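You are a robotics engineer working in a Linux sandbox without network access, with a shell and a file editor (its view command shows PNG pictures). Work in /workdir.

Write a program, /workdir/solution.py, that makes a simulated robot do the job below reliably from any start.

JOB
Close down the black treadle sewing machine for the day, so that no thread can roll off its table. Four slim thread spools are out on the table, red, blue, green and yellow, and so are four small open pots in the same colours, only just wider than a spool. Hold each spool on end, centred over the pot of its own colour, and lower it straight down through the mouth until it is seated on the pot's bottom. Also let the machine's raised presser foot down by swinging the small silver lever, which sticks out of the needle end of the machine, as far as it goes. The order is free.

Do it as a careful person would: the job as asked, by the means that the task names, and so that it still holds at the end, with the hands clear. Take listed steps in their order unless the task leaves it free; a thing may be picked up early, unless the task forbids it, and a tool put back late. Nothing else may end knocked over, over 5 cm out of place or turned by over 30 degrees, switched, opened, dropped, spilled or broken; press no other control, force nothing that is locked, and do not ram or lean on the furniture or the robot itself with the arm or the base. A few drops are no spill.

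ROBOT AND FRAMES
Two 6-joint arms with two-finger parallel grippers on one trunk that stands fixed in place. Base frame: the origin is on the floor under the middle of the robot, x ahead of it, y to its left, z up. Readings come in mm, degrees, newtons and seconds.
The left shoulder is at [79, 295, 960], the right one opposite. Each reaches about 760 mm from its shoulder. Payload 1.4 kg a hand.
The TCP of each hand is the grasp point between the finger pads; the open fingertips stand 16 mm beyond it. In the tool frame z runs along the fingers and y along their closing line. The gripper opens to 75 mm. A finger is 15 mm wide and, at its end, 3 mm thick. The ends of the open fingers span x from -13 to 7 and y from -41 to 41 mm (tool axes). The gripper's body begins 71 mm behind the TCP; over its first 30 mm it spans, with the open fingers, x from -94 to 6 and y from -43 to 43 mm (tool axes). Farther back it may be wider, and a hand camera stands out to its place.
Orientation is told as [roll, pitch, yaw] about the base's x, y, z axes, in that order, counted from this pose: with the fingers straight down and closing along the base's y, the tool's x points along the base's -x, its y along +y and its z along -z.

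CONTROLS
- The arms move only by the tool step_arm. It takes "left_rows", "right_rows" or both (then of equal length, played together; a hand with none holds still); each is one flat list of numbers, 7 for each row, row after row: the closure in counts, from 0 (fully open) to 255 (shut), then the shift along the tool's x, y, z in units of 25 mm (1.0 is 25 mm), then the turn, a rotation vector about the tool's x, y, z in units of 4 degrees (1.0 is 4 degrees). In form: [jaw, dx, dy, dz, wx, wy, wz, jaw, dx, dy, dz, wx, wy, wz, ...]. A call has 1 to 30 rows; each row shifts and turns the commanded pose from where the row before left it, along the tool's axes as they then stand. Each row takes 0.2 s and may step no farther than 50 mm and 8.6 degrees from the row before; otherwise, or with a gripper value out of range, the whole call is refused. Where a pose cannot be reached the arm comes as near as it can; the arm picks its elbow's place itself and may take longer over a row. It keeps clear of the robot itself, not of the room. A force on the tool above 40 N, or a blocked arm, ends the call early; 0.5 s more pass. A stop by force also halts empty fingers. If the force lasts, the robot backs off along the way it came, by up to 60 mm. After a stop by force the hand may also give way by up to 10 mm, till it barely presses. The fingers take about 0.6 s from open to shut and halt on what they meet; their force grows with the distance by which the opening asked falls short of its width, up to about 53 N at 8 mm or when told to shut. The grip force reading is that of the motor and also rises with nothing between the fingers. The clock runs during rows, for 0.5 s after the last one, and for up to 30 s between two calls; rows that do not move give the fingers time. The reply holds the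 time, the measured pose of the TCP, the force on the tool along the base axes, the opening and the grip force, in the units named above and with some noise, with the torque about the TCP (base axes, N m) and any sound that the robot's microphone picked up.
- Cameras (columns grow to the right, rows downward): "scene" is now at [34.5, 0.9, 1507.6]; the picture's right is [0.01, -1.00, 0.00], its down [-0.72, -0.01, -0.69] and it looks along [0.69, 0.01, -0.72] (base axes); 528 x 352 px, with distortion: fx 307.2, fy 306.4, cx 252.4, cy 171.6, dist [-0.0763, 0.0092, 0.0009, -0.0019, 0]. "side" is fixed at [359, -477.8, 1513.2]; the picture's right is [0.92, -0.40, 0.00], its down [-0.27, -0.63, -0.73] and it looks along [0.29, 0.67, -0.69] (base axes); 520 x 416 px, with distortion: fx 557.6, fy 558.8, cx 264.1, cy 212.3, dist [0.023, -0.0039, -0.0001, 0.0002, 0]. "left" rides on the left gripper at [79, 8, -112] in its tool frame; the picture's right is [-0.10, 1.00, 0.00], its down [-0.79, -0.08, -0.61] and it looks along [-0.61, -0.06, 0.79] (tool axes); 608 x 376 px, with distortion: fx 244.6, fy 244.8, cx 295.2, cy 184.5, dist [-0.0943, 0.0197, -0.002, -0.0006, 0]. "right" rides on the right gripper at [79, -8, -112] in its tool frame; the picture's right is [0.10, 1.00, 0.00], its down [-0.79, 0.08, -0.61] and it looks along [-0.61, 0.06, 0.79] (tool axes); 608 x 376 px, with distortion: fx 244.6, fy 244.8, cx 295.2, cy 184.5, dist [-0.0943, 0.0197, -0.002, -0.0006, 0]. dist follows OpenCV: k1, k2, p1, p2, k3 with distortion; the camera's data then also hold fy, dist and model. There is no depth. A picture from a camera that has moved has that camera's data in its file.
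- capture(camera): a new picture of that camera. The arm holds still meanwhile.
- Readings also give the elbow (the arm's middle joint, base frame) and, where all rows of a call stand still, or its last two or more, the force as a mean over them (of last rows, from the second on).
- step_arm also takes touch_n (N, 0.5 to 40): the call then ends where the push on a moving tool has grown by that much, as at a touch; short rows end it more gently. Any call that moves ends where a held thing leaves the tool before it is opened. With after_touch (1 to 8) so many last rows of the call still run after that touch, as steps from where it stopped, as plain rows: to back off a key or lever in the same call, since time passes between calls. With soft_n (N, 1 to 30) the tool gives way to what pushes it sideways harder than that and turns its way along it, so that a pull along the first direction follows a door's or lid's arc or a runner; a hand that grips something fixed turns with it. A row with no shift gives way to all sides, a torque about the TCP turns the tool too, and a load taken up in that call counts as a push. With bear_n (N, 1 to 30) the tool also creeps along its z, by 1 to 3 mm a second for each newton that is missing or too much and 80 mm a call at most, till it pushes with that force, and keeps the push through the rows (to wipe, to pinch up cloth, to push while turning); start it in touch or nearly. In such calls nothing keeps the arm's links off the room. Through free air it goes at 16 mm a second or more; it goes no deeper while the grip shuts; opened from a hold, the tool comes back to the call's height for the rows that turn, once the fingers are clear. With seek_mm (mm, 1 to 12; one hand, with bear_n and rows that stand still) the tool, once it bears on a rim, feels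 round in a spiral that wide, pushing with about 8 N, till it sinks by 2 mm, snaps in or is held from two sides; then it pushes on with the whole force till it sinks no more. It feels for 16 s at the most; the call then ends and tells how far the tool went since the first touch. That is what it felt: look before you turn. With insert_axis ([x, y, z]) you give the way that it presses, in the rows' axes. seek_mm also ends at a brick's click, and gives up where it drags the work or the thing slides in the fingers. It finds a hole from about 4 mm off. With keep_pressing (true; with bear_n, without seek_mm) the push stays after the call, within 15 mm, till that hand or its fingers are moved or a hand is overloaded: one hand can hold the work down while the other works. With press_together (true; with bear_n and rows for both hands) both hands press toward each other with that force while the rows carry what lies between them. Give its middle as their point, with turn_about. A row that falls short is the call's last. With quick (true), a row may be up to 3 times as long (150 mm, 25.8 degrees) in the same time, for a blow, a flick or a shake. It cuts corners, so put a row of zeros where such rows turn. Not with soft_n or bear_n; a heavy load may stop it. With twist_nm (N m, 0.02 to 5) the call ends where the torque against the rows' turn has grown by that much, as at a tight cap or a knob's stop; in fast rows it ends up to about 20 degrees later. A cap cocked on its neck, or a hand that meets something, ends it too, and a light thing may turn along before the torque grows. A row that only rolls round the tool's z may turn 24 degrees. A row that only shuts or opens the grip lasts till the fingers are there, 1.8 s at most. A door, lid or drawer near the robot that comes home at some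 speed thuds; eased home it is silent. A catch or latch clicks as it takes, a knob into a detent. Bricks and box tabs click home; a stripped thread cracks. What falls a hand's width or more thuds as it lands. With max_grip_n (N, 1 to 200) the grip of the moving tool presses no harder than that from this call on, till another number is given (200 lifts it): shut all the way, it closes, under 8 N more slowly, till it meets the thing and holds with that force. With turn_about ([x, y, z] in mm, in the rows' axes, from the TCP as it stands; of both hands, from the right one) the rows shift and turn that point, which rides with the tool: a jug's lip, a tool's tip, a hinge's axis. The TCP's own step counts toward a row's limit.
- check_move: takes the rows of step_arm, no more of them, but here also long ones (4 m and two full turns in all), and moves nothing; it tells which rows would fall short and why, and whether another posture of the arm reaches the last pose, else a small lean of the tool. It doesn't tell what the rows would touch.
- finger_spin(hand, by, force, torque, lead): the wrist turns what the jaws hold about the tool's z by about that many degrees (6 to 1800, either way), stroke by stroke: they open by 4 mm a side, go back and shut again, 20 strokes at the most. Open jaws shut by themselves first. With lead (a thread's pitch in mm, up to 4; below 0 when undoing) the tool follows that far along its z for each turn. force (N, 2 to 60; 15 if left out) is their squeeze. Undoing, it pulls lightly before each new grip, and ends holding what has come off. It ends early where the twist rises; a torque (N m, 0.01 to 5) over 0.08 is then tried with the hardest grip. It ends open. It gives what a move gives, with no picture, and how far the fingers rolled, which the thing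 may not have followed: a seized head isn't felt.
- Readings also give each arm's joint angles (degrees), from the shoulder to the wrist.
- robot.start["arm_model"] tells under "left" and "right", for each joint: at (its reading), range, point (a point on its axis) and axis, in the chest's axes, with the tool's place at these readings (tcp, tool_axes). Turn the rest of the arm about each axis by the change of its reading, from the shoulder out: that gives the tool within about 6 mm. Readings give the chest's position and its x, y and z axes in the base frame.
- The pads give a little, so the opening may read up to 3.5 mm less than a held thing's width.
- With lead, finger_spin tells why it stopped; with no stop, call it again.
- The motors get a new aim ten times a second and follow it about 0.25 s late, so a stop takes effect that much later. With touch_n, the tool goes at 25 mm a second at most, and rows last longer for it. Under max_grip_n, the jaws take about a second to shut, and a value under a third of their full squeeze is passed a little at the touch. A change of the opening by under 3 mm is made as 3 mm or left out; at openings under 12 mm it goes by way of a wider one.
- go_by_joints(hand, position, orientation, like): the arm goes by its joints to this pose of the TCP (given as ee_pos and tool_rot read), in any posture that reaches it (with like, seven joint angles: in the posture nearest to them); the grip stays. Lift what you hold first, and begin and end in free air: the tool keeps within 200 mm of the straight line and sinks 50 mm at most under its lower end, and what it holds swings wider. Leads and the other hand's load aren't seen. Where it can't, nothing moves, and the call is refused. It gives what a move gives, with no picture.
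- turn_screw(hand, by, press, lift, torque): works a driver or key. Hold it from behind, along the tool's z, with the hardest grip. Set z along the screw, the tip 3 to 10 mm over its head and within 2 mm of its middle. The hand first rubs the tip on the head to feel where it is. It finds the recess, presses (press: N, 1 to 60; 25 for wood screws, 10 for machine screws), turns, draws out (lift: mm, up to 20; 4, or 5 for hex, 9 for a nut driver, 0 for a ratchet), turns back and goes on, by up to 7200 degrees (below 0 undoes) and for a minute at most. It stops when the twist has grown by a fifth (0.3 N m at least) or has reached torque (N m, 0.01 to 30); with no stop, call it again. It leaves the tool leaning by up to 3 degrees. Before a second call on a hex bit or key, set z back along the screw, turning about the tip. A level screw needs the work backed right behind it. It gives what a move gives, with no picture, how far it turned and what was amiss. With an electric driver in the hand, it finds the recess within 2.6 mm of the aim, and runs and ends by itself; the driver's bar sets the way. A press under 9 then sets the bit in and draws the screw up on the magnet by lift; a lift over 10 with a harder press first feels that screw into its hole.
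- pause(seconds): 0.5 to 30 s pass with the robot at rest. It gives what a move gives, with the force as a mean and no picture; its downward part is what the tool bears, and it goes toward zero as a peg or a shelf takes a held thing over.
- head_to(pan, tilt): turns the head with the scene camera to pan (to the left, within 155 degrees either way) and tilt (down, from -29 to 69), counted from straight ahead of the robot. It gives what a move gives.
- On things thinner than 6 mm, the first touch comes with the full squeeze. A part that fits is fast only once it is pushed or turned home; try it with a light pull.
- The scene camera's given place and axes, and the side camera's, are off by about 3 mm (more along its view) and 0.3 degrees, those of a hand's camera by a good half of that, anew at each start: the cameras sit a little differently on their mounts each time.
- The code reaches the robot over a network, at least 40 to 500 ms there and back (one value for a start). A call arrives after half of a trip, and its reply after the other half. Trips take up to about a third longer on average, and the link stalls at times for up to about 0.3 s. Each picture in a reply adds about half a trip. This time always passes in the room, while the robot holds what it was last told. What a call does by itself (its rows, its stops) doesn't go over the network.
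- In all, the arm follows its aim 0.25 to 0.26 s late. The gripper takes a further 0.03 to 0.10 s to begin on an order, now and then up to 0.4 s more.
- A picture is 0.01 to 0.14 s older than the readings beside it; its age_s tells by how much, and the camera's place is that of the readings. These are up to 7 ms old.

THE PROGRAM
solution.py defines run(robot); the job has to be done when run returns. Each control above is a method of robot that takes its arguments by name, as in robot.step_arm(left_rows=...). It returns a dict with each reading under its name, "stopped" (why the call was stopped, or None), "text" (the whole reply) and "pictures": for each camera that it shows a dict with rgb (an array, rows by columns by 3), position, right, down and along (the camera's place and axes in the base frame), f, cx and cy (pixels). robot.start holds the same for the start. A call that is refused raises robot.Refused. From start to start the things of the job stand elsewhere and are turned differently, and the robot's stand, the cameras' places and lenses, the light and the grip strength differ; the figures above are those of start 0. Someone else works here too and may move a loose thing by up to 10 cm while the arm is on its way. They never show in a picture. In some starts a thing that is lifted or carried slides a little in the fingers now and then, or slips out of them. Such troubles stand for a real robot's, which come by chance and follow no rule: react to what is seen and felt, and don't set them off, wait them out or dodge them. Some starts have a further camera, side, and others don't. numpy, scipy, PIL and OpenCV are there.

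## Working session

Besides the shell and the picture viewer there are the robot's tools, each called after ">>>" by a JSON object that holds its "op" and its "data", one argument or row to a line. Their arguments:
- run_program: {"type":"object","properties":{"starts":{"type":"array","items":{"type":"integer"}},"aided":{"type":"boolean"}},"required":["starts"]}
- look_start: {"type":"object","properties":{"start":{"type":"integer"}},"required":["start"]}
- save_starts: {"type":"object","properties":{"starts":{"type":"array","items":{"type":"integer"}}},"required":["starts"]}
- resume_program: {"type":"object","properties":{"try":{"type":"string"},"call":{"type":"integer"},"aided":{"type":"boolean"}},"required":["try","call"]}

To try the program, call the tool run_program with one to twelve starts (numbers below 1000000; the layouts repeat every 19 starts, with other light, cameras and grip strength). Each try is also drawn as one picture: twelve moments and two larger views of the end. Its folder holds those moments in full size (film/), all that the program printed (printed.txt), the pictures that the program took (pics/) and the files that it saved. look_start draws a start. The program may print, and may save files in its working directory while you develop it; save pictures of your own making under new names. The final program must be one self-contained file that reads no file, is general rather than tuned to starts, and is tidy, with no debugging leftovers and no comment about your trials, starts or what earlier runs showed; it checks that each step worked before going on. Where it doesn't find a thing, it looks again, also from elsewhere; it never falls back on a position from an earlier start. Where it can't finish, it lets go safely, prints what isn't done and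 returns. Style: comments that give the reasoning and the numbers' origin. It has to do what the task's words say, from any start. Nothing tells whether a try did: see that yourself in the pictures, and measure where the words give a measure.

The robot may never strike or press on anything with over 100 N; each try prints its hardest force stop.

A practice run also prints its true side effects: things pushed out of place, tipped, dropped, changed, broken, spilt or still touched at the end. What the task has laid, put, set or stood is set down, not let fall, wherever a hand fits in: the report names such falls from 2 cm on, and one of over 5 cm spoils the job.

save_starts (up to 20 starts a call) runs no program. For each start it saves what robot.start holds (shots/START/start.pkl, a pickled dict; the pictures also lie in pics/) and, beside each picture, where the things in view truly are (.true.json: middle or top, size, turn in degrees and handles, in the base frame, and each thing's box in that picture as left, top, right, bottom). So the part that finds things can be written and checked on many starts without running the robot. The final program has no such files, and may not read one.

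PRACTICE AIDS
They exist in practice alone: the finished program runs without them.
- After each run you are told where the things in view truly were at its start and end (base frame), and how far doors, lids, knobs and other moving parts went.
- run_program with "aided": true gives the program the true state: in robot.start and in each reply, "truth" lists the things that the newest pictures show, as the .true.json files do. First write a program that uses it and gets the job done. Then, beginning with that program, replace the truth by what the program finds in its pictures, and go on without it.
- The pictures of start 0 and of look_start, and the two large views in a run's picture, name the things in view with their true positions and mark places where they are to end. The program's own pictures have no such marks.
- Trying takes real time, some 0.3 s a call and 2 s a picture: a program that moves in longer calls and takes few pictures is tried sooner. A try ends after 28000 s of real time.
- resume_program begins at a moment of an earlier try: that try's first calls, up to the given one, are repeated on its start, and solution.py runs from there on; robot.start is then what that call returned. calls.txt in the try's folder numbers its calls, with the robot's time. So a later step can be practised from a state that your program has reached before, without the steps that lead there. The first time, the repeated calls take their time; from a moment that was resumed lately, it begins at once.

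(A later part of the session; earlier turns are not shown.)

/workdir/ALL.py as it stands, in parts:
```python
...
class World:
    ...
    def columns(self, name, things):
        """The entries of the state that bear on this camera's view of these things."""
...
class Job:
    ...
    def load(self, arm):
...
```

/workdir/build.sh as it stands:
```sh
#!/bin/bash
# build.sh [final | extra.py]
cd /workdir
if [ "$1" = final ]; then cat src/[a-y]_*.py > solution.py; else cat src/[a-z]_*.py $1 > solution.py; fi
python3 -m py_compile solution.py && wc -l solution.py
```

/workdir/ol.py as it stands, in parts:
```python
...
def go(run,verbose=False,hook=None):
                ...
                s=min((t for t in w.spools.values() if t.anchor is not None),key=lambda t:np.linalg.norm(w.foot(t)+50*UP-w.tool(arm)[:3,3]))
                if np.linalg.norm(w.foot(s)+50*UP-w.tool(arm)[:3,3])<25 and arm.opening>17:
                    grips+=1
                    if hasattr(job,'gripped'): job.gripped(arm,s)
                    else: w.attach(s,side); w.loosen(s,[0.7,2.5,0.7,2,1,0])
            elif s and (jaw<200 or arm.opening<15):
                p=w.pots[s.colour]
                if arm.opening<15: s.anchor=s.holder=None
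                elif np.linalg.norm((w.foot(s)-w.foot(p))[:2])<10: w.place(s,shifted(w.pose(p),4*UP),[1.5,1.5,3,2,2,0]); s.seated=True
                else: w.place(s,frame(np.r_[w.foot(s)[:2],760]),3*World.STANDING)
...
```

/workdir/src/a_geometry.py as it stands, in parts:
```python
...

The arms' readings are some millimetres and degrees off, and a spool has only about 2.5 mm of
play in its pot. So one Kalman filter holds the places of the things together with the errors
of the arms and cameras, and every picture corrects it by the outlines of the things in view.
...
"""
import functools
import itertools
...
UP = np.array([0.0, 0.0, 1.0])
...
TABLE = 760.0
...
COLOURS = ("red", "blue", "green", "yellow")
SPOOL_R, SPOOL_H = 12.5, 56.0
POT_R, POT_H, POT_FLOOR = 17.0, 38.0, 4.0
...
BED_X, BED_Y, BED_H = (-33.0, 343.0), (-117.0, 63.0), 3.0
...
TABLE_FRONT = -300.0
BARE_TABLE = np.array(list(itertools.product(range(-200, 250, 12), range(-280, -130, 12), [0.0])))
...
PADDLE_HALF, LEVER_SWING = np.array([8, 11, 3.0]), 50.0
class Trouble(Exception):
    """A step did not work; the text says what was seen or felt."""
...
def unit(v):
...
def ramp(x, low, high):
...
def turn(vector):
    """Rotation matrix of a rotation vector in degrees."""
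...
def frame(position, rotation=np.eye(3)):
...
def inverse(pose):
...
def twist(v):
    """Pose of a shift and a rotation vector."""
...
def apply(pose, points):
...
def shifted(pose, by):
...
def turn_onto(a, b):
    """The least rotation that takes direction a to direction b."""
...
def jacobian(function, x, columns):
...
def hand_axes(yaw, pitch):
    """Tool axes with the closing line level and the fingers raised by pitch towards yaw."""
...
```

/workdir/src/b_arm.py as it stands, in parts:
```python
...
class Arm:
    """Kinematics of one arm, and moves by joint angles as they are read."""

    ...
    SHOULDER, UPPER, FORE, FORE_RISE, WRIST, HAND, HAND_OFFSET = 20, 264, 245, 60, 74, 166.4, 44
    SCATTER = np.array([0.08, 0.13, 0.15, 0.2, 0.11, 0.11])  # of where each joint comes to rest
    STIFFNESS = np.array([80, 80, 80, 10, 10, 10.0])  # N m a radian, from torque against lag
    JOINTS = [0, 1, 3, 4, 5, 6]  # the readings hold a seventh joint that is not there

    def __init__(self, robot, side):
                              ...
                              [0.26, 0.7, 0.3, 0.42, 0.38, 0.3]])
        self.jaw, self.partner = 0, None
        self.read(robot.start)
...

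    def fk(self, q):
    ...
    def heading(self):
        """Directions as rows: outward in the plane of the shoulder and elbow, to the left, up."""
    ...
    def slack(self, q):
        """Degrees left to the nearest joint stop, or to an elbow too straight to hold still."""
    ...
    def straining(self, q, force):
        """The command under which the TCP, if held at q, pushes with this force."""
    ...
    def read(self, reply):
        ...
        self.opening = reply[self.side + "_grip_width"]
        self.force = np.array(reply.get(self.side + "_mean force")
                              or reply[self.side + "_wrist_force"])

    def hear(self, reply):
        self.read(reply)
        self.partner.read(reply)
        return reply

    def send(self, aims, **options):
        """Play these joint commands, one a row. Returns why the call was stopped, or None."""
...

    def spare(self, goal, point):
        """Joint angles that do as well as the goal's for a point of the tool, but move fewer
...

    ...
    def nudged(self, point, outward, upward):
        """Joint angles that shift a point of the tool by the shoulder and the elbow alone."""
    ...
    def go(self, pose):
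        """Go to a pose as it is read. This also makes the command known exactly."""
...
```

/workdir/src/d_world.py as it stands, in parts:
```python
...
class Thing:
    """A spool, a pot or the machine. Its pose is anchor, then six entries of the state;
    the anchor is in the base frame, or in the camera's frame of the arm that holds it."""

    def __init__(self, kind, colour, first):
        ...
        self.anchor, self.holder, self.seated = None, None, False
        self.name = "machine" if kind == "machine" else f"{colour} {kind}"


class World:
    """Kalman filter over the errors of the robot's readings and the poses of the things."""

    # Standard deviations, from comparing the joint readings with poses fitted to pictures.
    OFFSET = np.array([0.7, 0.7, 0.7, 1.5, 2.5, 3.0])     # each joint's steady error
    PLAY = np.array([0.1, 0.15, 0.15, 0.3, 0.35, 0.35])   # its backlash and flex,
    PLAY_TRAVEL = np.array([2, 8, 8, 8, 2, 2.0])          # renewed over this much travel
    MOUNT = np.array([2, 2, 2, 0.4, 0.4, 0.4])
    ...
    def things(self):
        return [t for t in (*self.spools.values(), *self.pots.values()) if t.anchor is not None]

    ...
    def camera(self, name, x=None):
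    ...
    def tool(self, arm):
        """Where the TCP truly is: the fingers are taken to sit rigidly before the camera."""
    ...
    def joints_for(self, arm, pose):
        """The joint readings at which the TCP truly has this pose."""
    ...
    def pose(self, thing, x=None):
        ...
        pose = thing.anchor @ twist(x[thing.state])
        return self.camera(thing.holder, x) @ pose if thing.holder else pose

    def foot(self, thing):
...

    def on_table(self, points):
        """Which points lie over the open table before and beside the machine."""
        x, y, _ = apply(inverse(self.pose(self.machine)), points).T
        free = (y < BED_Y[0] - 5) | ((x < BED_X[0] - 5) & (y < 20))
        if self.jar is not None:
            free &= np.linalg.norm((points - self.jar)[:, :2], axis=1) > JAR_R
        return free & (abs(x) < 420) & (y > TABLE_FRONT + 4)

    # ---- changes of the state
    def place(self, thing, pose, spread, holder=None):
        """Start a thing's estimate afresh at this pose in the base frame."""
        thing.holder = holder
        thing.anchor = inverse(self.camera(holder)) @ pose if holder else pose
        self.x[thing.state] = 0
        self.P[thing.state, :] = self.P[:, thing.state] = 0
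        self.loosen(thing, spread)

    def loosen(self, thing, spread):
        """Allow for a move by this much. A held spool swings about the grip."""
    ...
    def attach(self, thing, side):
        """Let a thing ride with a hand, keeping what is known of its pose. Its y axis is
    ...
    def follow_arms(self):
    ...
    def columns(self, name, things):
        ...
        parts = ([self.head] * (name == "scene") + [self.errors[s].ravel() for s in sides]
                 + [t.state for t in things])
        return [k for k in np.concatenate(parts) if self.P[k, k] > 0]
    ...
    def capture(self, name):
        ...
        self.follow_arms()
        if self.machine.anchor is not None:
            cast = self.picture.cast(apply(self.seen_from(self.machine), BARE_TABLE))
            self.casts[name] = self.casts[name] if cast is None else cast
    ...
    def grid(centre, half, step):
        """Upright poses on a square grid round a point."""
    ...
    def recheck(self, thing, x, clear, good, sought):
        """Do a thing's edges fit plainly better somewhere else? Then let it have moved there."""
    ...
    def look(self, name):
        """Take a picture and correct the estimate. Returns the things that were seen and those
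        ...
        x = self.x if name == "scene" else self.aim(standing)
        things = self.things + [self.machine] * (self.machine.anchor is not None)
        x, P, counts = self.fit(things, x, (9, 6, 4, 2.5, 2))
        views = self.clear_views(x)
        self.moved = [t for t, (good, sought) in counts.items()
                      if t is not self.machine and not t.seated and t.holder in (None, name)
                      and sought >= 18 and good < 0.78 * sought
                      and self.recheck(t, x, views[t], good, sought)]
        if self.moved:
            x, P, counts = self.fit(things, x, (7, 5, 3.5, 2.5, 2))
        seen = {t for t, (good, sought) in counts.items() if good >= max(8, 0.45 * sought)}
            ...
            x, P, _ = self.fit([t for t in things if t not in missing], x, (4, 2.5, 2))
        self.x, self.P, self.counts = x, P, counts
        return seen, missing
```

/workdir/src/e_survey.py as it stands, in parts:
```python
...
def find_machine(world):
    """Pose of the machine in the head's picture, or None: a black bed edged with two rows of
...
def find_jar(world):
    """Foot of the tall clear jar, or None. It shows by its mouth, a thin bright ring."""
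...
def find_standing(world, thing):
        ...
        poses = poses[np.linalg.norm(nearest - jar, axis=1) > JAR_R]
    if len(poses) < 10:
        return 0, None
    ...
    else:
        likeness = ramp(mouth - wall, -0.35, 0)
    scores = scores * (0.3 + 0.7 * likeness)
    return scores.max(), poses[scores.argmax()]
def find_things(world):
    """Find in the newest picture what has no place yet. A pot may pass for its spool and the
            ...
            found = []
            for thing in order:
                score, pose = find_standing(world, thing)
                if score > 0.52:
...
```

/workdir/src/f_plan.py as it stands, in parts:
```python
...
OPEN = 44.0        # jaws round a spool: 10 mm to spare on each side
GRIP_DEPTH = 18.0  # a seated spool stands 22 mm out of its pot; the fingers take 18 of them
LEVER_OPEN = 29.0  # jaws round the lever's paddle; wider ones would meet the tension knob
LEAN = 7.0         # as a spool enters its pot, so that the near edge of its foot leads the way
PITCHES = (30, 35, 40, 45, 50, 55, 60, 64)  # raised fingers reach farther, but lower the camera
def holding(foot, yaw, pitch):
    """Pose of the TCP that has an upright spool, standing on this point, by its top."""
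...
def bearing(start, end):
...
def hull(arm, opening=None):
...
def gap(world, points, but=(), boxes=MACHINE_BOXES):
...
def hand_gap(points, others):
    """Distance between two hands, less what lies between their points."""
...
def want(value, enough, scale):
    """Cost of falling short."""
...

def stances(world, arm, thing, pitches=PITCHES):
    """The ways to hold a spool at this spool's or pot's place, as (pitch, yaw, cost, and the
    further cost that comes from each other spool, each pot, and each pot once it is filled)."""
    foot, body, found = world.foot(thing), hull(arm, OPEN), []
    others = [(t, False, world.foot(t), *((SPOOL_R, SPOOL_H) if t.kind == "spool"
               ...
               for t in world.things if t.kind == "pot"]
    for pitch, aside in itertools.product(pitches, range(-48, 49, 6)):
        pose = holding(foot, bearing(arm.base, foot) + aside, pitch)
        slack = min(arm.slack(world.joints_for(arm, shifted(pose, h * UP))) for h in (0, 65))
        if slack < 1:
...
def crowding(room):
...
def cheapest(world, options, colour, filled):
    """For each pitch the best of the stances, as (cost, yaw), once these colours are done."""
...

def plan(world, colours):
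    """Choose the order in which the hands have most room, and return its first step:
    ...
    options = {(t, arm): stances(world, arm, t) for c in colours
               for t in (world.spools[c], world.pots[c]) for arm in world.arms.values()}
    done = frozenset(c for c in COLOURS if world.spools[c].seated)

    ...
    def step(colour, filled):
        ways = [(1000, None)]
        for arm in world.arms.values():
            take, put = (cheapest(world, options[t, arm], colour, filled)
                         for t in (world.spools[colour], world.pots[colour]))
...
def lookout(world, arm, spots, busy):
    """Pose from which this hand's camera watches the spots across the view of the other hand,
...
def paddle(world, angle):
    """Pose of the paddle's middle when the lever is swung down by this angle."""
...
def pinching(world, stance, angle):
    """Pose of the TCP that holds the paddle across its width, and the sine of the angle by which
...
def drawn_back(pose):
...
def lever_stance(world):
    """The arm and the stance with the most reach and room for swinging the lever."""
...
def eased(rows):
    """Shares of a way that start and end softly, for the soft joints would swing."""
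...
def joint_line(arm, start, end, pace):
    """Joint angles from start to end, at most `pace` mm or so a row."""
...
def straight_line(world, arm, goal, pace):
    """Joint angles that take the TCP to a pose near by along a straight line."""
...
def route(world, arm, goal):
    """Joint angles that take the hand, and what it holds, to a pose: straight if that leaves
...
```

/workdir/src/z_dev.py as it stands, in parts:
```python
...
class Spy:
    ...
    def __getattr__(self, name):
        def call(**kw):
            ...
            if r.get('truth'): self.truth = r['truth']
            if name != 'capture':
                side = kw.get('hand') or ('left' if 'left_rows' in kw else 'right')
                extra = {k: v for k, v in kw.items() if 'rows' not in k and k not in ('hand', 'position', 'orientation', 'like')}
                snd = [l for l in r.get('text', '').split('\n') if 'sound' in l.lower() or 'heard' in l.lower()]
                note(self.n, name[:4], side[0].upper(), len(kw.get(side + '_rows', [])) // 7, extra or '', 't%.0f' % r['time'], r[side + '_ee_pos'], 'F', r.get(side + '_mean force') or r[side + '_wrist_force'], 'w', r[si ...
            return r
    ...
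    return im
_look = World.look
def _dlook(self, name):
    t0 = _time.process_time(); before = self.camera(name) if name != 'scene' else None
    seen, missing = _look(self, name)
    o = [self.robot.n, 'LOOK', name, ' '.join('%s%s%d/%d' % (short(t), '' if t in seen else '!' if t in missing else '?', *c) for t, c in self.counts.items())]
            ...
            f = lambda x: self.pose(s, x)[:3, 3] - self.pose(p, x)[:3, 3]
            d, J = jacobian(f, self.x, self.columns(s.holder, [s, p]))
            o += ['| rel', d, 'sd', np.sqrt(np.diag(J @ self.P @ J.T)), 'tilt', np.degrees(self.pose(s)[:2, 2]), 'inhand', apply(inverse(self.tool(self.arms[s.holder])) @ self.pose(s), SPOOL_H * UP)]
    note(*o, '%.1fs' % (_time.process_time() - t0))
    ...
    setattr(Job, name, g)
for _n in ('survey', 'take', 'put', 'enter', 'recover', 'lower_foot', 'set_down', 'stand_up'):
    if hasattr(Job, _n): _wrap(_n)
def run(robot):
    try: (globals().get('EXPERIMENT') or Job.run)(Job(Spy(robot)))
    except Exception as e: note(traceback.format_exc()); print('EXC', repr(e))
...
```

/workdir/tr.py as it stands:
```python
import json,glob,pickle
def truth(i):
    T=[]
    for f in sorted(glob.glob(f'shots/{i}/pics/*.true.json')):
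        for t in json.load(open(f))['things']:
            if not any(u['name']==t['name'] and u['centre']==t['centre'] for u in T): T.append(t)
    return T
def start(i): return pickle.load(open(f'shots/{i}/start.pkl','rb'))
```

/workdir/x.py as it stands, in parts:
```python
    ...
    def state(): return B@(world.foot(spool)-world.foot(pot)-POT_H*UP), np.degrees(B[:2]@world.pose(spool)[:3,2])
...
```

```bash
cd /workdir && python3 - <<'E'
import pickle
L=pickle.load(open('runs/013_start4/log.pkl','rb'))
n,k,r=L[499]; print({a:b for a,b in r.items() if a not in('truth','text')}); print(r['text']); print(L[501][2]['text'][:400])
E
cat lib.py t5.py; grep -n "seated\|\.place(" src/*.py | cut -c1-150
```

```text
{'stopped': None, 'time': 874.3, 'left_ee_pos': [690.4, 76.1, 899.1], 'left_tool_rot': [-53.2, -11.7, 61.9], 'left_wrist_force': [-0.4, 0.4, -2.8], 'left_moment': [-0.1, -0.05, -0.07], 'left_grip_width': 10.4, 'left_finger_force': 29.0, 'left_joint angles': [15.1, 55.6, 0.0, 62.0, 8.4, 86.5, 72.9], 'left_elbow': [289.9, 238.1, 1109.0], 'right_ee_pos': [305.5, -320.8, 1006.3], 'right_tool_rot': [6.4, -47.5, -6.0], 'right_wrist_force': [-0.5, 0.0, 0.4], 'right_moment': [0.04, 0.0, -0.03], 'right_grip_width': 43.7, 'right_finger_force': 0.0, 'right_joint angles': [-11.0, -39.8, 0.0, 134.9, 37.8, 79.9, -3.4], 'right_elbow': [-86.0, -272.0, 1163.0], "left joints allow a turn about the tool's z of": [190.0, -40.0], 'chest position': [-0.2, 0.1, 959.9], 'chest axes': [[1.0, 0.0, 0.0001], [0.0, 1.0, -0.0001], [-0.0001, 0.0001, 1.0]], 'head pan, tilt': [0.0, 49.9], 'heard': 'click', 'pictures': {}}
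time: 874.3
left_ee_pos: [690.4, 76.1, 899.1]
left_tool_rot: [-53.2, -11.7, 61.9]
left_wrist_force: [-0.4, 0.4, -2.8]
left_moment: [-0.1, -0.05, -0.07]
left_grip_width: 10.4
left_finger_force: 29.0
left_joint angles: [15.1, 55.6, 0.0, 62.0, 8.4, 86.5, 72.9]
left_elbow: [289.9, 238.1, 1109.0]
right_ee_pos: [305.5, -320.8, 1006.3]
right_tool_rot: [6.4, -47.5, -6.0]
right_wrist_force: [-0.5, 0.0, 0.4]
right_moment: [0.04, 0.0, -0.03]
right_grip_width: 43.7
right_finger_force: 0.0
right_joint angles: [-11.0, -39.8, 0.0, 134.9, 37.8, 79.9, -3.4]
right_elbow: [-86.0, -272.0, 1163.0]
left joints allow a turn about the tool's z of: [190.0, -40.0]
chest position: [-0.2, 0.1, 959.9]
chest axes: [[1.0, 0.0, 0.0001], [0.0, 1.0, -0.0001], [-0.0001, 0.0001, 1.0]]
head pan, tilt: [0.0, 49.9]
heard: click
time: 879.1
left_ee_pos: [689.1, 78.1, 896.8]
left_tool_rot: [-52.7, -10.7, 62.4]
left_wrist_force: [-4.6, 1.3, -0.1]
left_moment: [-0.09, -0.07, -0.03]
left_grip_width: 9.4
left_finger_force: 24.3
left_joint angles: [14.9, 55.4, 0.0, 62.5, 8.8, 86.2, 73.8]
left_elbow: [289.1, 238.8, 1110.2]
right_ee_pos: [305.5, -320.7, 1006.3]
right_tool_rot: [6.4, -47.5, -6.0]
right_wrist_force: [-0.8, 0.7, -0.
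import glob,os
PARTS=sorted(glob.glob('/workdir/src/[a-y]_*.py'))
exec(compile(''.join(open(f).read() for f in PARTS),'all','exec'))
import tr,time,vis
from mont import mont
np.set_printoptions(precision=1,suppress=True,linewidth=200)
from lib import *
import an2,sys
def setup(i):
    s=tr.start(i)
    class Rb:
        start=s
    rb=Rb(); arms={k:Arm(rb,k) for k in('left','right')}; w=World(rb,arms); arms['left'].partner=arms['right']; arms['right'].partner=arms['left']; T=tr.truth(i)
    lv=[t for t in T if 'lever' in t['name']][0]
    M=frame(np.r_[lv['pivot'][:2],760],turn([0,0,np.degrees(np.arctan2(lv['axis'][1],lv['axis'][0]))]))
    w.place(w.machine,M,[5,5,0,0,0,2]); w.jar=apply(M,np.array([317,-223,0.]))
    for c,k,f,_ in an2.objects(i): w.place((w.spools if k=='spool' else w.pots)[c],frame(f),w.STANDING)
    return w
if __name__=='__main__':
  for i in range(19):
    w=setup(i); left=list(COLOURS); o=[]; t0=time.time()
    while left:
        try: c,arm,p,y1,y2=plan(w,left)
        except Trouble as e: o.append(str(e)); break
        sp,pt=w.spools[c],w.pots[c]; other=[a for a in w.arms.values() if a is not arm][0]
        P=[holding(w.foot(sp),y1,p),holding(w.foot(pt),y2,p)]
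        g=[gap(w,apply(q,hull(arm,OPEN)),(sp,)) if k==0 else gap(w,apply(q,hull(arm,OPEN)),(sp,pt)) for k,q in enumerate(P)]
        lo=lookout(w,other,[w.foot(sp),w.foot(pt)],P)
        o.append('%s%s p%d g%d/%d s%d lo%s'%(c[0],arm.side[0].upper(),p,*g,min(arm.ik(q)[2] for q in (P[0],shifted(P[0],65*UP),shifted(P[1],65*UP))),'-' if lo is None else '%d/%d'%(np.linalg.norm(apply(lo,LENS[other.side])-w.foot(pt)),np.degrees(np.arccos(lo[:3,1]@P[1][:3,1])))))
        w.place(sp,shifted(w.pose(pt),4*UP),w.STANDING); sp.seated=True; left.remove(c)
    print(i,' | '.join(o),'%.1fs'%(time.time()-t0))
src/d_world.py:10:        self.anchor, self.holder, self.seated = None, None, False
src/d_world.py:325:                      if t is not self.machine and not t.seated and t.holder in (None, name)
src/e_survey.py:99:                    world.place(thing, pose, 0)
src/e_survey.py:105:            world.place(thing, pose, 7 * World.STANDING)
src/f_plan.py:5:GRIP_DEPTH = 18.0  # a seated spool stands 22 mm out of its pot; the fingers take 18 of them
src/f_plan.py:118:    done = frozenset(c for c in COLOURS if world.spools[c].seated)
src/g_job.py:83:                world.place(world.machine, pose, [9, 9, 0, 0, 0, 2.5])
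src/g_job.py:85:                if not thing.seated:
src/g_job.py:196:        filled = {c for c in COLOURS if world.spools[c].seated}
src/g_job.py:217:        world.place(spool, shifted(world.pose(pot), POT_FLOOR * UP), [1.5, 1.5, 3, 2, 2, 0])
src/g_job.py:218:        spool.seated = True
src/g_job.py:305:            colours = [c for c in COLOURS if not self.world.spools[c].seated
```

```bash
cd /workdir && python3 - <<'E'
import re
def sub(f,a,b,n=1):
    s=open(f).read(); assert s.count(a)>=1,(f,a); open(f,'w').write(s.replace(a,b) if n==0 else s.replace(a,b,n))
sub('src/a_geometry.py','only about 2.5 mm of\nplay in its pot','only about 1 mm of\nplay in its pot')
# ---- arm
s=open('src/b_arm.py').read()
i,j=s.index('    def spare('),s.index('    def go(')
s=s[:i]+'''    def nudged(self, point, way):
        """Joint angles that shift a point of the tool (outward, to the left, up). Each joint that
        moves at all comes to rest a little off, so shoulder and elbow alone work in their plane,
        and the wrist's roll, with its short lever, alone across it."""
        J = jacobian(lambda q: self.heading() @ apply(self.fk(q), point), self.q, (1, 2, 5))[1]
        return self.q + np.linalg.pinv(J) @ way

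'''+s[j:]
s=s.replace('    SCATTER = np.array([0.08, 0.13, 0.15, 0.2, 0.11, 0.11])  # of where each joint comes to rest\n','')
s=s.replace('''        self.partner.read(reply)
''','''        self.partner.read(reply)
        self.sounds += str(reply.get("heard", ""))
''').replace('self.jaw, self.partner = 0, None','self.jaw, self.partner, self.sounds = 0, None, ""')
s=s.replace('''        self.force = np.array(reply.get(self.side + "_mean force")
                              or reply[self.side + "_wrist_force"])
''','')
open('src/b_arm.py','w').write(s)
# ---- world
f='src/d_world.py'
sub(f,'''Its pose is anchor, then six entries of the state;
    the anchor is in the base frame, or in the camera's frame of the arm that holds it."""''','''Its pose is anchor, then six entries of the state. The
    anchor is in the base frame, or in that of the holding arm's camera, or of the pot it is in."""''')
sub(f,'self.anchor, self.holder, self.seated = None, None, False\n        self.name = "machine" if kind == "machine" else f"{colour} {kind}"\n','''self.name = "machine" if kind == "machine" else f"{colour} {kind}"
        self.lose()

    def lose(self):
        self.anchor = self.holder = self.pot = None

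    @property
    def known(self):
        return self.anchor is not None and (self.pot is None or self.pot.known)
''')
sub(f,'*self.pots.values()) if t.anchor is not None]','*self.pots.values()) if t.known]')
sub(f,'''        return self.camera(thing.holder, x) @ pose if thing.holder else pose
''','''        if thing.pot:
            return self.pose(thing.pot, x) @ pose
        return self.camera(thing.holder, x) @ pose if thing.holder else pose
''')
sub(f,'''    def on_table(self, points):
        """Which points lie over the open table before and beside the machine."""
        x, y, _ = apply(inverse(self.pose(self.machine)), points).T
        free = (y < BED_Y[0] - 5) | ((x < BED_X[0] - 5) & (y < 20))
''','''    def on_table(self, points, margin=4):
        """Which points lie over the open table before and beside the machine."""
        x, y, _ = apply(inverse(self.pose(self.machine)), points).T
        free = (y < BED_Y[0] - margin) | ((x < BED_X[0] - margin) & (y < 20))
''')
sub(f,'(y > TABLE_FRONT + 4)','(y > TABLE_FRONT + margin)')
sub(f,'''    def place(self, thing, pose, spread, holder=None):
        """Start a thing's estimate afresh at this pose in the base frame."""
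        thing.holder = holder
        thing.anchor = inverse(self.camera(holder)) @ pose if holder else pose
        self.x[thing.state] = 0
        self.P[thing.state, :] = self.P[:, thing.state] = 0
        self.loosen(thing, spread)
''','''    def place(self, thing, pose, spread):
        """Start a thing's estimate afresh at this pose in the base frame."""
        thing.lose()
        thing.anchor = pose
        self.x[thing.state] = 0
        self.P[thing.state, :] = self.P[:, thing.state] = 0
        self.loosen(thing, spread)

    def seat(self, spool):
        """Let a spool stand in its pot, at a height that the next looks have to confirm."""
        self.place(spool, frame(POT_FLOOR * UP), [0.8, 0.8, 4, 1.5, 1.5, 0])
        spool.pot = self.pots[spool.colour]
''')
sub(f,'''                 + [t.state for t in things])''','''                 + [t.state for t in things] + [t.pot.state for t in things if t.pot])''')
sub(f,'''        if self.machine.anchor is not None:
            cast''','''        if self.machine.known:
            cast''')
sub(f,'''[self.machine] * (self.machine.anchor is not None)''','[self.machine] * self.machine.known')
sub(f,'''        self.moved = [t for t, (good, sought) in counts.items()
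                      if t is not self.machine and not t.seated and t.holder in (None, name)
                      and sought >= 18 and good < 0.78 * sought
                      and self.recheck(t, x, views[t], good, sought)]
        if self.moved:
''','''        moved = [t for t, (good, sought) in counts.items()
                 if t is not self.machine and not t.pot and t.holder in (None, name)
                 and sought >= 18 and good < 0.78 * sought
                 and self.recheck(t, x, views[t], good, sought)]
        if moved:
''')
sub(f,'self.x, self.P, self.counts = x, P, counts','self.x, self.P = x, P')
# ---- survey
f='src/e_survey.py'
sub(f,'''    if len(poses) < 10:''','''    for other in world.things:
        if other is not thing and other.pot is not thing:
            poses = poses[np.linalg.norm(poses[:, :3, 3] - world.foot(other), axis=1) > 22]
    if len(poses) < 10:''')
sub(f,'''    else:
        likeness = ramp(mouth - wall, -0.35, 0)''','''    elif world.spools[thing.colour].pot:
        likeness = 1.3  # the spool in it hides the mouth and a quarter of the outline
    else:
        likeness = ramp(mouth - wall, -0.35, 0)''')
sub(f,'''            for thing in order:
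                thing.anchor = None''','''            for thing in order:
                thing.lose()''')
# ---- plan
f='src/f_plan.py'
sub(f,'''def stances(world, arm, thing, pitches=PITCHES):
    """The ways to hold a spool at this spool's or pot's place, as (pitch, yaw, cost, and the
    further cost that comes from each other spool, each pot, and each pot once it is filled)."""
''','''def stances(world, arm, thing, grips=None):
    """The ways to hold a spool at this spool's or pot's place, as (pitch, yaw, cost, and the
    further cost that comes from each other spool, each pot, and each pot once it is filled).
    The grips are poses of the TCP, by pitch, for a spool on the origin and a yaw of zero."""
    grips = grips or {pitch: holding(np.zeros(3), 0, pitch) for pitch in PITCHES}
''')
sub(f,'''    for pitch, aside in itertools.product(pitches, range(-48, 49, 6)):
        pose = holding(foot, bearing(arm.base, foot) + aside, pitch)
''','''    for pitch, aside in itertools.product(grips, range(-48, 49, 6)):
        pose = frame(foot, turn([0, 0, bearing(arm.base, foot) + aside])) @ grips[pitch]
''')
sub(f,'def plan(world, colours):','def plan(world, colours, arms):')
sub(f,'for arm in world.arms.values()}\n    done = frozenset(c for c in COLOURS if world.spools[c].seated)','for arm in arms}\n    done = frozenset(c for c in COLOURS if world.spools[c].pot)')
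sub(f,'''        for arm in world.arms.values():
            take, put''','''        for arm in arms:
            take, put''')
s=open(f).read(); s=re.sub(r'    return frame\(apply\(middle, np.array.*\n','''    pose = frame(apply(middle, np.array([-2, -3.5, 0])) - 7 * fingers, axes)
    return pose, abs(across @ fingers)
''',s); open(f,'w').write(s)
sub('t5.py','plan(w,left)','plan(w,left,list(w.arms.values()))'); sub('t5.py','w.place(sp,shifted(w.pose(pt),4*UP),w.STANDING); sp.seated=True','w.seat(sp)')
sub('ol.py','w.place(s,shifted(w.pose(p),4*UP),[1.5,1.5,3,2,2,0]); s.seated=True','w.seat(s)')
# ---- dev
f='src/z_dev.py'
sub(f,'''_look = World.look
''','''_fit, _recheck = World.fit, World.recheck
def _dfit(self, things, x, reaches):
    r = _fit(self, things, x, reaches)
    if len(reaches) == 5: self.counts = r[2]
    return r
def _drecheck(self, thing, *a):
    r = _recheck(self, thing, *a)
    if r: self.moved.append(thing)
    return r
World.fit, World.recheck = _dfit, _drecheck
_look = World.look
''')
sub(f,"    seen, missing = _look(self, name)","    self.moved = []\n    seen, missing = _look(self, name)")
E
cat > src/g_job.py <<'E'


# ---------------------------------------------------------------------------- the job
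GRIP_N = 22  # holds a spool from swinging and does it no harm
CARRY = POT_H + 24  # a spool's foot at this height clears the spools that stand in their pots
PARKED = {"left": frame([250, 480, 1050], hand_axes(20, 30)),  # out of the head's view
          "right": frame([300, -330, 1000], hand_axes(0, 45))}
HEAD_VIEWS = ((0, 50), (-18, 46), (18, 54), (0, 62))


class Job:
    def __init__(self, robot):
        self.robot = robot
        left, right = Arm(robot, "left"), Arm(robot, "right")
        left.partner, right.partner = right, left
        self.arms = {"left": left, "right": right}
        self.world = World(robot, self.arms)
        self.eyes = []  # the cameras that watch the present step
        self.lever = LEVER_SWING  # as it was last felt
        self.foot_down = False
        self.tries = dict.fromkeys((*COLOURS, "lever"), 0)

    # ---- moving
    def load(self, arm):
        return next((s for s in self.world.spools.values() if s.holder == arm.side), None)

    def follow(self, arm, path, **options):
        stopped = arm.follow(path, **options)
        self.world.follow_arms()
        spool = self.load(arm)
        if spool and arm.opening < 15:
            spool.lose()
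            raise Trouble(f"the {spool.name} has slipped out of the fingers")
        if stopped:
            raise Trouble(f"the {arm.side} arm was {stopped}")

    def travel(self, arm, goal):
        with contextlib.suppress(self.robot.Refused):  # only mends the rows' slight drift
            arm.go(arm.fk(arm.command))
        self.follow(arm, route(self.world, arm, goal))

    def slide(self, arm, goal, pace=8, **options):
        path = straight_line(self.world, arm, goal, pace)
        if arm.slack(path[-1]) < -4:
            raise Trouble(f"the {arm.side} arm is at the end of its reach")
        self.follow(arm, path, **options)

    def rise(self, arm, height):
        goal = shifted(self.world.tool(arm), height * UP)
        self.follow(arm, straight_line(self.world, arm, goal, 8))

    def settle(self, arm, goal, tolerance, watch):
        """Move the TCP to a goal, which every look revises."""
        for _ in range(6):
            self.slide(arm, goal())
            watch()
            miss = (goal() - self.world.tool(arm))[:3, 3]
            if np.hypot(*miss[:2]) < tolerance and abs(miss[2]) < tolerance:
                return
        raise Trouble(f"the {arm.side} hand stays {np.linalg.norm(miss):.1f} mm off its aim")

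    def park(self, arm):
        if np.linalg.norm((self.world.tool(arm) - PARKED[arm.side])[:3, 3]) > 40:
            self.travel(arm, PARKED[arm.side])

    # ---- looking
    def watch(self, things, names=None):
        """Look with the cameras; each of the things has to be seen by one of them."""
        seen = set().union(*(self.world.look(name)[0] for name in names or self.eyes))
        if not seen >= set(things):
            seen |= self.world.look("scene")[0]
        for thing in things:
            if thing not in seen:
                raise Trouble(f"the {thing.name} is not seen where it was")

    def survey(self):
        """Find the machine and the loose things with the head, turning it if need be."""
        world = self.world
        for pan, tilt in HEAD_VIEWS:
            self.arms["left"].hear(self.robot.head_to(pan=pan, tilt=tilt))
            if not world.machine.known:
                world.capture("scene")
                pose = find_machine(world)
                if pose is None:
                    continue
                world.place(world.machine, pose, [9, 9, 0, 0, 0, 2.5])
            for thing in world.look("scene")[1] - {world.machine}:
                if not thing.pot:
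                    thing.lose()
            if world.jar is None:
                world.jar = find_jar(world)
            find_things(world)
            world.look("scene")
            if len(world.things) == 8 and world.jar is not None:
                return
        if not world.machine.known:
            raise Trouble("the sewing machine is not to be seen")
        self.arms["left"].hear(self.robot.head_to(pan=HEAD_VIEWS[0][0], tilt=HEAD_VIEWS[0][1]))
        for arm in self.arms.values():
            if len(world.things) < 8:
                self.search(arm)

    def search(self, arm):
        """Look for what is missing with a hand's camera. A spool may be in its pot already."""
        world = self.world
        lost = [s for s in world.spools.values() if not s.known and world.pots[s.colour].known]
        spots = [world.foot(world.pots[s.colour]) for s in lost]
        pose = lookout(world, arm, spots or [apply(world.pose(world.machine), BARE_TABLE.mean(axis=0))],
                       [world.tool(arm.partner)])
        if pose is None:
            return
        self.travel(arm, pose)
        world.look(arm.side)
        for spool in lost:
            self.confirm_seated(spool, [arm.side])
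        find_things(world)
        world.look(arm.side)
        self.park(arm)

    def confirm_seated(self, spool, names):
        """Do these cameras show the spool standing on its pot's bottom? If not, it is lost."""
        world = self.world
        world.seat(spool)
        seen = set().union(*(world.look(name)[0] for name in names))
        if not ({spool, spool.pot} <= seen and abs(world.foot(spool)[2] - TABLE - POT_FLOOR) < 3):
            spool.lose()
        return spool.known

    def post(self, arm, spots, busy):
        """Set the other hand where its camera watches this arm's work from the side."""
        world, other = self.world, arm.partner
        pose = lookout(world, other, spots, busy)
        self.eyes = [arm.side, "scene" if pose is None else other.side]
        if pose is None:
            return self.park(other)
        if hand_gap(apply(pose, hull(other)), apply(world.tool(arm), hull(arm))) < 60:
            self.park(arm)
        self.travel(other, pose)
        world.look(other.side)

    # ---- the spools
    def take(self, arm, spool, yaw, pitch):
        world, planned = self.world, self.world.foot(spool)

        def over(height, back=0):
            pose = holding(world.foot(spool), yaw, pitch)
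            return shifted(pose, height * UP - back * unit(pose[:3, 2] * [1, 1, 0]))

        def watch(names=None):
            self.watch([spool], names)
            if np.linalg.norm(world.foot(spool) - planned) > 20:
                raise Trouble(f"the {spool.name} has been moved")
            if gap(world, apply(over(0), hull(arm, OPEN)), [spool]) < 1:
                raise Trouble(f"there is no room round the {spool.name}")

        arm.grip(OPEN)
        self.travel(arm, over(100, 70))
        watch([arm.side])
        # This look has shown the arm's errors, which change what it can reach.
        _, _, pitch, yaw, _ = plan(world, [spool.colour], [arm])
        self.travel(arm, over(55, 10))
        watch()
        self.settle(arm, lambda: over(GRIP_DEPTH + 10), 4.5, lambda: watch([arm.side]))
        self.settle(arm, lambda: over(0), 2.5, watch)
        arm.grip(0, GRIP_N)
        # The pads give up to 3.5 mm, and the spool is 23 to 25 mm across.
        if not 17 < arm.opening < 28:
            raise Trouble(f"the fingers shut to {arm.opening:.0f} mm on the {spool.name}")
        world.attach(spool, arm.side)
        world.loosen(spool, [0.7, 2.5, 0.7, 2, 1, 0])  # the closing pads centre it
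        self.rise(arm, CARRY)
        self.watch([spool])

    def upright(self, arm, spool, foot):
        """Pose of the TCP at which the held spool stands upright on this point."""
        held = self.world.pose(spool)
        return frame(foot, turn_onto(held[:3, 2], UP)) @ shifted(self.world.tool(arm), -held[:3, 3])

    def enter(self, arm, spool, pot, watch):
        """Bring the held spool's foot through the pot's mouth. The arm scatters as much as the
        spool has play, so the spool leans a little: its near edge dips in first, and is drawn
        against the near wall, which centres it. Only the aim across that way has to be exact."""
        world = self.world

        def place():  # of the foot from the middle of the mouth: outward, to the left, up
            return arm.heading() @ (world.foot(spool) - world.foot(pot) - POT_H * UP)

        def leaning(at):
            foot = world.foot(pot) + POT_H * UP + at @ arm.heading()
            lean = frame(foot, turn(-LEAN * arm.heading()[1]))
            return lean @ shifted(self.upright(arm, spool, foot), -foot)

        def nudge(way):
            goal = arm.nudged(apply(inverse(world.tool(arm)), world.foot(spool)), way)
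            self.follow(arm, joint_line(arm, arm.q, goal, 3.5), free=False)

        def steer(outward, upward):
            nudge(([outward, 0, upward] - place()) * [1, 0, 1])

        for aside in (0, 0, 0.6, -0.6, 0, 1.2, -1.2, 0):  # the estimate may be off by this much
            start = np.array([4, aside, 7])
            self.slide(arm, leaning(start), pace=6)
            for _ in range(5):
                watch()
                miss = start - place()
                if (abs(miss) > [3.5, 3, 5]).any() or abs(world.pose(spool)[:3, 2] @ arm.heading()[1]) > 0.05:
                    self.slide(arm, leaning(start), pace=6)
                elif abs(miss[1]) > 0.45:
                    nudge(miss * [0, 1, 0])
                else:
                    break
            else:
                watch()
            if abs(start - place())[1] > 1.2:
                continue
            steer(3, -3.5)  # the soft arm bears on the rim with 1 N or so
            steer(-4.5, -4)
            steer(place()[0] - 2, -9)
            world.loosen(pot, 3 * World.STANDING)
            watch()
            if -4.5 < place()[2] < -2.5:  # the far edge may only just hang on the rim
                nudge([-4, 0, -5])
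                world.loosen(pot, 2 * World.STANDING)
                watch()
            if place()[2] < -4.5:
                return
            self.rise(arm, 8 - place()[2])
            world.loosen(pot, World.STANDING)
        raise Trouble(f"the {spool.name} does not go into its pot")

    def put(self, arm, spool, pot):
        world, planned = self.world, self.world.foot(pot)

        def watch():
            self.watch([spool, pot])
            if np.linalg.norm(world.foot(pot) - planned) > 30:
                raise Trouble(f"the {pot.name} has been moved")

        grip = self.upright(arm, spool, np.zeros(3))
        grip = twist([0, 0, 0, 0, 0, -bearing([0, 0], grip[:3, 2])]) @ grip
        filled = {c for c in COLOURS if world.spools[c].pot}
        cost, yaw = cheapest(world, stances(world, arm, pot, {0: grip}), spool.colour,
                             filled).get(0, (np.inf, None))
        if cost > 100:
            raise Trouble(f"the {arm.side} hand has no reach or room at the {pot.name}")
        self.travel(arm, frame(planned + CARRY * UP, turn([0, 0, yaw])) @ grip)
        watch()
        self.enter(arm, spool, pot, watch)
        # Aiming 4 mm below the floor seats the spool for sure, with under 2 N.
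        for height in (POT_FLOOR + 15, POT_FLOOR - 4, POT_FLOOR - 8):
            self.slide(arm, self.upright(arm, spool, world.foot(pot) + height * UP), 4, free=False)
            world.loosen(pot, 1.5 * World.STANDING)
            watch()
            if world.foot(spool)[2] < TABLE + POT_FLOOR + 1:
                return
        # If the spool has slid up in the fingers, they meet the rim just before it is down.
        if world.foot(spool)[2] > TABLE + POT_FLOOR + 10:
            raise Trouble(f"the {spool.name} does not go down to the pot's bottom")

    def set_down(self, arm, spool):
        """Stand the held spool on a free spot of the table near by."""
        world, below = self.world, self.world.foot(spool) * [1, 1, 0] + TABLE * UP

        def cost(foot):
            pose = self.upright(arm, spool, foot)
            room = gap(world, np.vstack([apply(pose, hull(arm, OPEN)), foot + 35 * UP])) - SPOOL_R
            return (np.linalg.norm(foot - below) / 50 + crowding(room)
                    + want(arm.slack(world.joints_for(arm, pose)), 13, 2))

        spots = world.grid(below, 180, 15)[:, :3, 3]
        foot = min(spots[world.on_table(spots, 30)], key=cost, default=below)
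        self.travel(arm, self.upright(arm, spool, foot + CARRY * UP))
        for height in (15, -4):
            self.watch([], [arm.side])
            self.slide(arm, self.upright(arm, spool, foot + height * UP), 5, free=False)
        arm.grip(OPEN)
        world.place(spool, frame(np.r_[world.foot(spool)[:2], TABLE]), 3 * World.STANDING)

    def store_next(self, colours):
        world = self.world
        colour, arm, pitch, take_yaw, put_yaw = plan(world, colours, list(self.arms.values()))
        self.tries[colour] += 1
        spool, pot = world.spools[colour], world.pots[colour]
        spots = [world.foot(spool), world.foot(pot)]
        self.post(arm, spots, [holding(spots[0], take_yaw, pitch), holding(spots[1], put_yaw, pitch)])
        self.take(arm, spool, take_yaw, pitch)
        try:
            self.put(arm, spool, pot)
        except Trouble as trouble:
            print(trouble)
            if spool.holder:
                self.rise(arm, TABLE + CARRY - world.foot(spool)[2])
                self.watch([spool, pot])
                self.put(arm, spool, pot)
        arm.grip(OPEN)
        spool.lose()
        self.rise(arm, max(10, TABLE + SPOOL_H + 35 - world.tool(arm)[2, 3]))
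        if not self.confirm_seated(spool, self.eyes):
            raise Trouble(f"the {spool.name} is not seated in its pot")

    # ---- the lever
    def swing_lever(self, arm, stance):
        """Swing the held paddle up in strokes, pulling harder wherever it stalls, till it has
        clicked or come to the place of its stop, and one more stroke takes it no farther."""
        world = self.world

        def stroke(aim, pull):
            along = unit((paddle(world, aim - 1) - paddle(world, aim))[:3, 3])
            command = arm.straining(world.joints_for(arm, pinching(world, stance, aim)[0]), pull * along)
            # A call that ends as blocked has pulled all the same, and leaves the arm slack.
            arm.send(list(arm.command + eased(3)[:, None] * (command - arm.command)))
            world.follow_arms()
            if arm.opening < 7:
                raise Trouble("the lever has slipped out of the fingers")
            self.lever = min(np.arange(-15, LEVER_SWING + 15, 0.5), key=lambda a: np.linalg.norm(
                (pinching(world, stance, a)[0] - world.tool(arm))[:3, 3]))

        pull, stalls, arm.sounds = 3, 0, ""
        while pull < 16:
            before = self.lever
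            stroke(before - np.clip(before + 3, 3, 14), pull)
            stalls = stalls + 1 if before - self.lever < 2 else 0
            if self.lever < 10 and stalls >= (1 if "click" in arm.sounds else 3):
                return stroke(self.lever, 1.5)  # eased off, the opening hand will not jump
            pull += 1.5 * (before - self.lever < 8 and "click" not in arm.sounds or stalls > 0)
        stroke(self.lever, 0)
        raise Trouble(f"the lever sticks {self.lever:.0f} degrees before its stop")

    def lower_foot(self):
        world = self.world
        self.tries["lever"] += 1
        arm, stance = lever_stance(world)

        def before(distance):
            pose = pinching(world, stance, np.clip(self.lever, 0, LEVER_SWING))[0]
            return shifted(pose, -distance * pose[:3, 2])

        self.park(arm.partner)
        self.eyes = [arm.side]
        arm.grip(LEVER_OPEN)
        self.travel(arm, before(70))
        self.watch([world.machine])
        try:
            self.settle(arm, lambda: before(25), 3.5, lambda: self.watch([]))
            self.settle(arm, lambda: before(0), 2.5, lambda: self.watch([]))
            arm.grip(0, 28)
            if not 9 < arm.opening < 22:  # the paddle is 15 to 17 mm across, by the slant
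                raise Trouble(f"the fingers shut to {arm.opening:.0f} mm on the lever")
            self.swing_lever(arm, stance)
            self.foot_down = True
        finally:
            arm.grip(LEVER_OPEN - 3)
            self.follow(arm, straight_line(world, arm, drawn_back(world.tool(arm)), 6), free=False)

    # ---- the whole
    def clear_hands(self):
        """Set down what is held, and take both hands up and out of the way."""
        world = self.world
        for arm in self.arms.values():
            if self.load(arm):
                self.rise(arm, max(0, TABLE + CARRY - world.foot(self.load(arm))[2]))
                self.set_down(arm, self.load(arm))
            arm.grip(max(OPEN, arm.opening))
            if world.tool(arm)[2, 3] < TABLE + 100:
                self.rise(arm, TABLE + 105 - world.tool(arm)[2, 3])
        for arm in sorted(self.arms.values(), key=lambda arm: world.tool(arm)[2, 3]):
            self.park(arm)

    def undone(self):
        return ([c for c in COLOURS if not self.world.spools[c].pot]
                + ["lever"] * (not self.foot_down))

    def run(self):
        world, fresh = self.world, True
        for side, arm in self.arms.items():
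            arm.go(PARKED[side])
        for _ in range(12):
            try:
                if world.machine.known:
                    self.clear_hands()
                self.survey()
                while True:
                    steps = [step for step in self.undone() if self.tries[step] < 4]
                    colours = [c for c in steps if c != "lever"
                               and world.spools[c].known and world.pots[c].known]
                    if colours and (fresh or "lever" not in steps):
                        self.store_next(colours)
                    elif "lever" in steps:
                        self.lower_foot()
                    else:
                        break
                self.clear_hands()
                if not steps:
                    break
            except (Trouble, self.robot.Refused) as trouble:
                print(trouble)
        for step in self.undone():
            print("Not done: " + ("the presser foot is not down." if step == "lever"
                                  else f"the {step} spool is not in its pot."))


def run(robot):
    Job(robot).run()
E
sed -i 's/^import functools/import contextlib\nimport functools/' src/a_geometry.py
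```

```text
(no output)
```

```bash
cd /workdir && python3 - <<'E'
f='src/g_job.py'; s=open(f).read()
def sub(a,b):
    global s; assert a in s,a; s=s.replace(a,b,1)
sub('''        self.tries = dict.fromkeys((*COLOURS, "lever"), 0)
''','''        self.tries = dict.fromkeys(COLOURS, 0)
        self.in_order = False  # whether the last step left the hands free and everything known
''')
sub('''        if np.linalg.norm((self.world.tool(arm) - PARKED[arm.side])[:3, 3]) > 40:
''','''        if not self.world.machine.known:
            arm.go(PARKED[arm.side])  # the hands begin well above the table
        elif np.linalg.norm((self.world.tool(arm) - PARKED[arm.side])[:3, 3]) > 40:
''')
sub('''                raise Trouble(f"the {pot.name} has been moved")
''','''                raise Trouble(f"the {pot.name} has been moved")
            if gap(world, apply(self.upright(arm, spool, world.foot(pot)), hull(arm, OPEN)), [pot]) < 0:
                raise Trouble(f"there is no room round the {pot.name}")
''')
i,j=s.index('        pull, stalls, arm.sounds'),s.index('        stroke(self.lever, 0)')
s=s[:i]+'''        pull, stalls, arm.sounds = 3, 0, ""
        for _ in range(18):
            before = self.lever
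            stroke(before - np.clip(before + 3, 3, 14), pull)
            stalls = stalls + 1 if before - self.lever < 2 else 0
            clicked = self.lever < 10 and "click" in arm.sounds
            if self.lever < 10 and stalls >= (1 if clicked else 3):
                return stroke(self.lever - 2, 1.5)  # eased off, the opening hand will not jump
            if before - self.lever < 8 and not clicked:
                pull = min(pull + 1.5, 15)
'''+s[j:]
sub('''        self.tries["lever"] += 1
''','')
sub('''    # ---- the lever
''','''    def store_spools(self):
        world = self.world
        while colours := [c for c in COLOURS if not world.spools[c].pot and self.tries[c] < 4]:
            found = [c for c in colours if world.spools[c].known and world.pots[c].known]
            if not found:
                self.tries[colours[0]] += 1
                raise Trouble(f"the {colours[0]} spool or pot is not to be found")
            self.store_next(found)

    # ---- the lever
''')
i,j=s.index('    def undone('),s.index('def run(robot)')
s=s[:i]+'''    def persist(self, step, attempts):
        """Try a step; after any trouble, clear the hands and look at everything afresh."""
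        for _ in range(attempts):
            try:
                if not self.in_order:
                    self.clear_hands()
                    self.survey()
                self.in_order = False
                step()
                self.in_order = True
                return
            except (Trouble, self.robot.Refused) as trouble:
                print(trouble)

    def finish(self):
        self.clear_hands()
        self.survey()

    def run(self):
        self.persist(self.store_spools, 8)
        self.persist(self.lower_foot, 3)
        self.persist(self.finish, 2)
        for colour, spool in self.world.spools.items():
            if not (spool.pot and spool.known):
                print(f"Not done: the {colour} spool is not seen in its pot.")
        if not self.foot_down:
            print("Not done: the presser foot is not down.")


'''+s[j:]
open(f,'w').write(s)
f='src/z_dev.py'; s=open(f).read()
sub("for _n in ('survey', 'take', 'put', 'enter', 'recover', 'lower_foot', 'set_down', 'stand_up'):","for _n in ('survey', 'search', 'take', 'put', 'enter', 'clear_hands', 'lower_foot', 'swing_lever', 'set_down', 'stand_up', 'confirm_seated'):")
sub("            if name != 'capture':\n","            if name != 'capture':\n                lv = [t['now'] for t in self.truth if 'lever' in t['name'] and t['now'] < 49.5]\n")
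sub("r['stopped'] or '', *snd)","(r['stopped'] or '')[:90], *snd, *(['lever', lv[0], 'est', JOB.lever] if lv else []))")
sub("    try: (globals().get('EXPERIMENT') or Job.run)(Job(Spy(robot)))","    global JOB\n    JOB = Job(Spy(robot))\n    try: (globals().get('EXPERIMENT') or Job.run)(JOB)")
sub("d, J = jacobian(f, self.x, self.columns(s.holder, [s, p]))\n            o += ['| rel', d, 'sd', np.sqrt(np.diag(J @ self.P @ J.T)), 'tilt', np.degrees(self.pose(s)[:2, 2]),","B = self.arms[s.holder].heading(); d = B @ f(self.x) - POT_H * UP\n            o += ['| rel', d, 'tilt', np.degrees(B[:2] @ self.pose(s)[:3, 2]),")
open(f,'w').write(s)
E
./build.sh; OMP_NUM_THREADS=1 python3 t5.py 2>&1 | cut -c1-160 | head -20; grep -n "anchor is" src/[a-y]*.py | cut -c1-140
```

```text
1706 solution.py
0 gL p35 g23/38 s53 lo391/78 | bL p30 g25/38 s87 lo423/101 | rL p30 g20/35 s100 lo433/120 | yR p60 g12/12 s38 lo432/66 5.4s
1 rL p30 g26/38 s94 lo396/77 | bR p35 g28/27 s52 lo381/79 | gR p40 g23/35 s52 lo445/86 | yR p50 g22/38 s59 lo449/78 5.3s
2 gL p45 g19/30 s50 lo408/92 | rL p30 g36/26 s101 lo391/116 | bL p30 g38/28 s73 lo380/99 | yR p60 g12/10 s50 lo446/72 4.9s
3 bL p30 g31/32 s55 lo387/83 | rL p30 g20/38 s82 lo402/100 | yR p55 g25/19 s55 lo415/59 | gL p45 g30/20 s55 lo375/82 5.5s
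4 rL p30 g28/38 s74 lo404/99 | bR p45 g29/38 s47 lo373/89 | gR p55 g7/25 s57 lo379/81 | yR p55 g20/25 s46 lo458/75 4.0s
5 gL p45 g19/20 s60 lo408/78 | rL p30 g28/38 s109 lo399/106 | bL p30 g30/28 s64 lo398/79 | yR p55 g25/25 s59 lo457/78 4.9s
6 rL p30 g38/38 s106 lo390/90 | gL p45 g25/30 s58 lo393/106 | bL p30 g33/34 s58 lo402/95 | yR p60 g12/12 s34 lo435/62 4.5s
7 rL p30 g38/38 s92 lo369/98 | bL p30 g24/34 s64 lo400/110 | gL p40 g14/26 s53 lo432/116 | yR p55 g25/25 s44 lo459/77 4.6s
8 rL p30 g23/38 s106 lo399/120 | gL p40 g19/22 s52 lo404/87 | bL p30 g32/31 s58 lo394/95 | yR p55 g25/25 s35 lo473/76 4.6s
9 bL p30 g31/38 s62 lo411/95 | rL p30 g38/30 s96 lo389/101 | gR p55 g17/25 s57 lo384/101 | yR p55 g19/25 s52 lo428/83 4.6s
10 yR p30 g34/38 s77 lo370/89 | rL p30 g20/20 s78 lo412/69 | bR p40 g29/21 s58 lo364/95 | gR p30 g37/24 s64 lo385/67 6.1s
11 rL p30 g30/34 s96 lo398/75 | gR p40 g24/19 s51 lo402/88 | bL p35 g25/29 s53 lo403/112 | yR p55 g20/25 s57 lo427/80 5.0s
12 gR p30 g38/38 s58 lo398/95 | yR p30 g32/38 s84 lo412/90 | rL p30 g33/38 s49 lo367/91 | bL p35 g35/38 s48 lo393/83 5.9s
13 rL p30 g19/29 s89 lo406/88 | bL p35 g38/24 s61 lo387/99 | gR p45 g38/38 s50 lo382/86 | yR p55 g10/20 s46 lo513/55 4.4s
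14 gL p40 g28/29 s58 lo405/93 | bL p30 g38/38 s80 lo392/100 | rL p30 g21/29 s102 lo402/102 | yR p55 g25/25 s58 lo460/81 5.5s
15 rL p30 g20/38 s57 lo398/99 | yR p50 g30/38 s51 lo457/74 | gR p55 g20/24 s58 lo380/83 | bL p40 g38/37 s56 lo389/103 4.8s
16 rL p30 g34/38 s94 lo385/89 | gL p40 g28/30 s58 lo379/94 | bL p30 g38/38 s70 lo384/99 | yR p55 g21/25 s35 lo425/64 4.6s
17 gL p45 g20/22 s52 lo380/108 | rL p30 g34/31 s104 lo398/102 | bL p30 g38/30 s81 lo383/87 | yR p60 g12/12 s43 lo445/79 4.7s
18 rL p30 g19/33 s92 lo402/118 | bL p30 g36/33 s73 lo379/103 | gR p50 g32/38 s53 lo369/86 | yR p55 g25/25 s46 lo452/79 4.7s
src/d_world.py:6:    anchor is in the base frame, or in that of the holding arm's camera, or of the pot it is in."""
src/d_world.py:18:        return self.anchor is not None and (self.pot is None or self.pot.known)
src/e_survey.py:97:        wanted = [t for t in (world.pots[colour], world.spools[colour]) if t.anchor is None]
```

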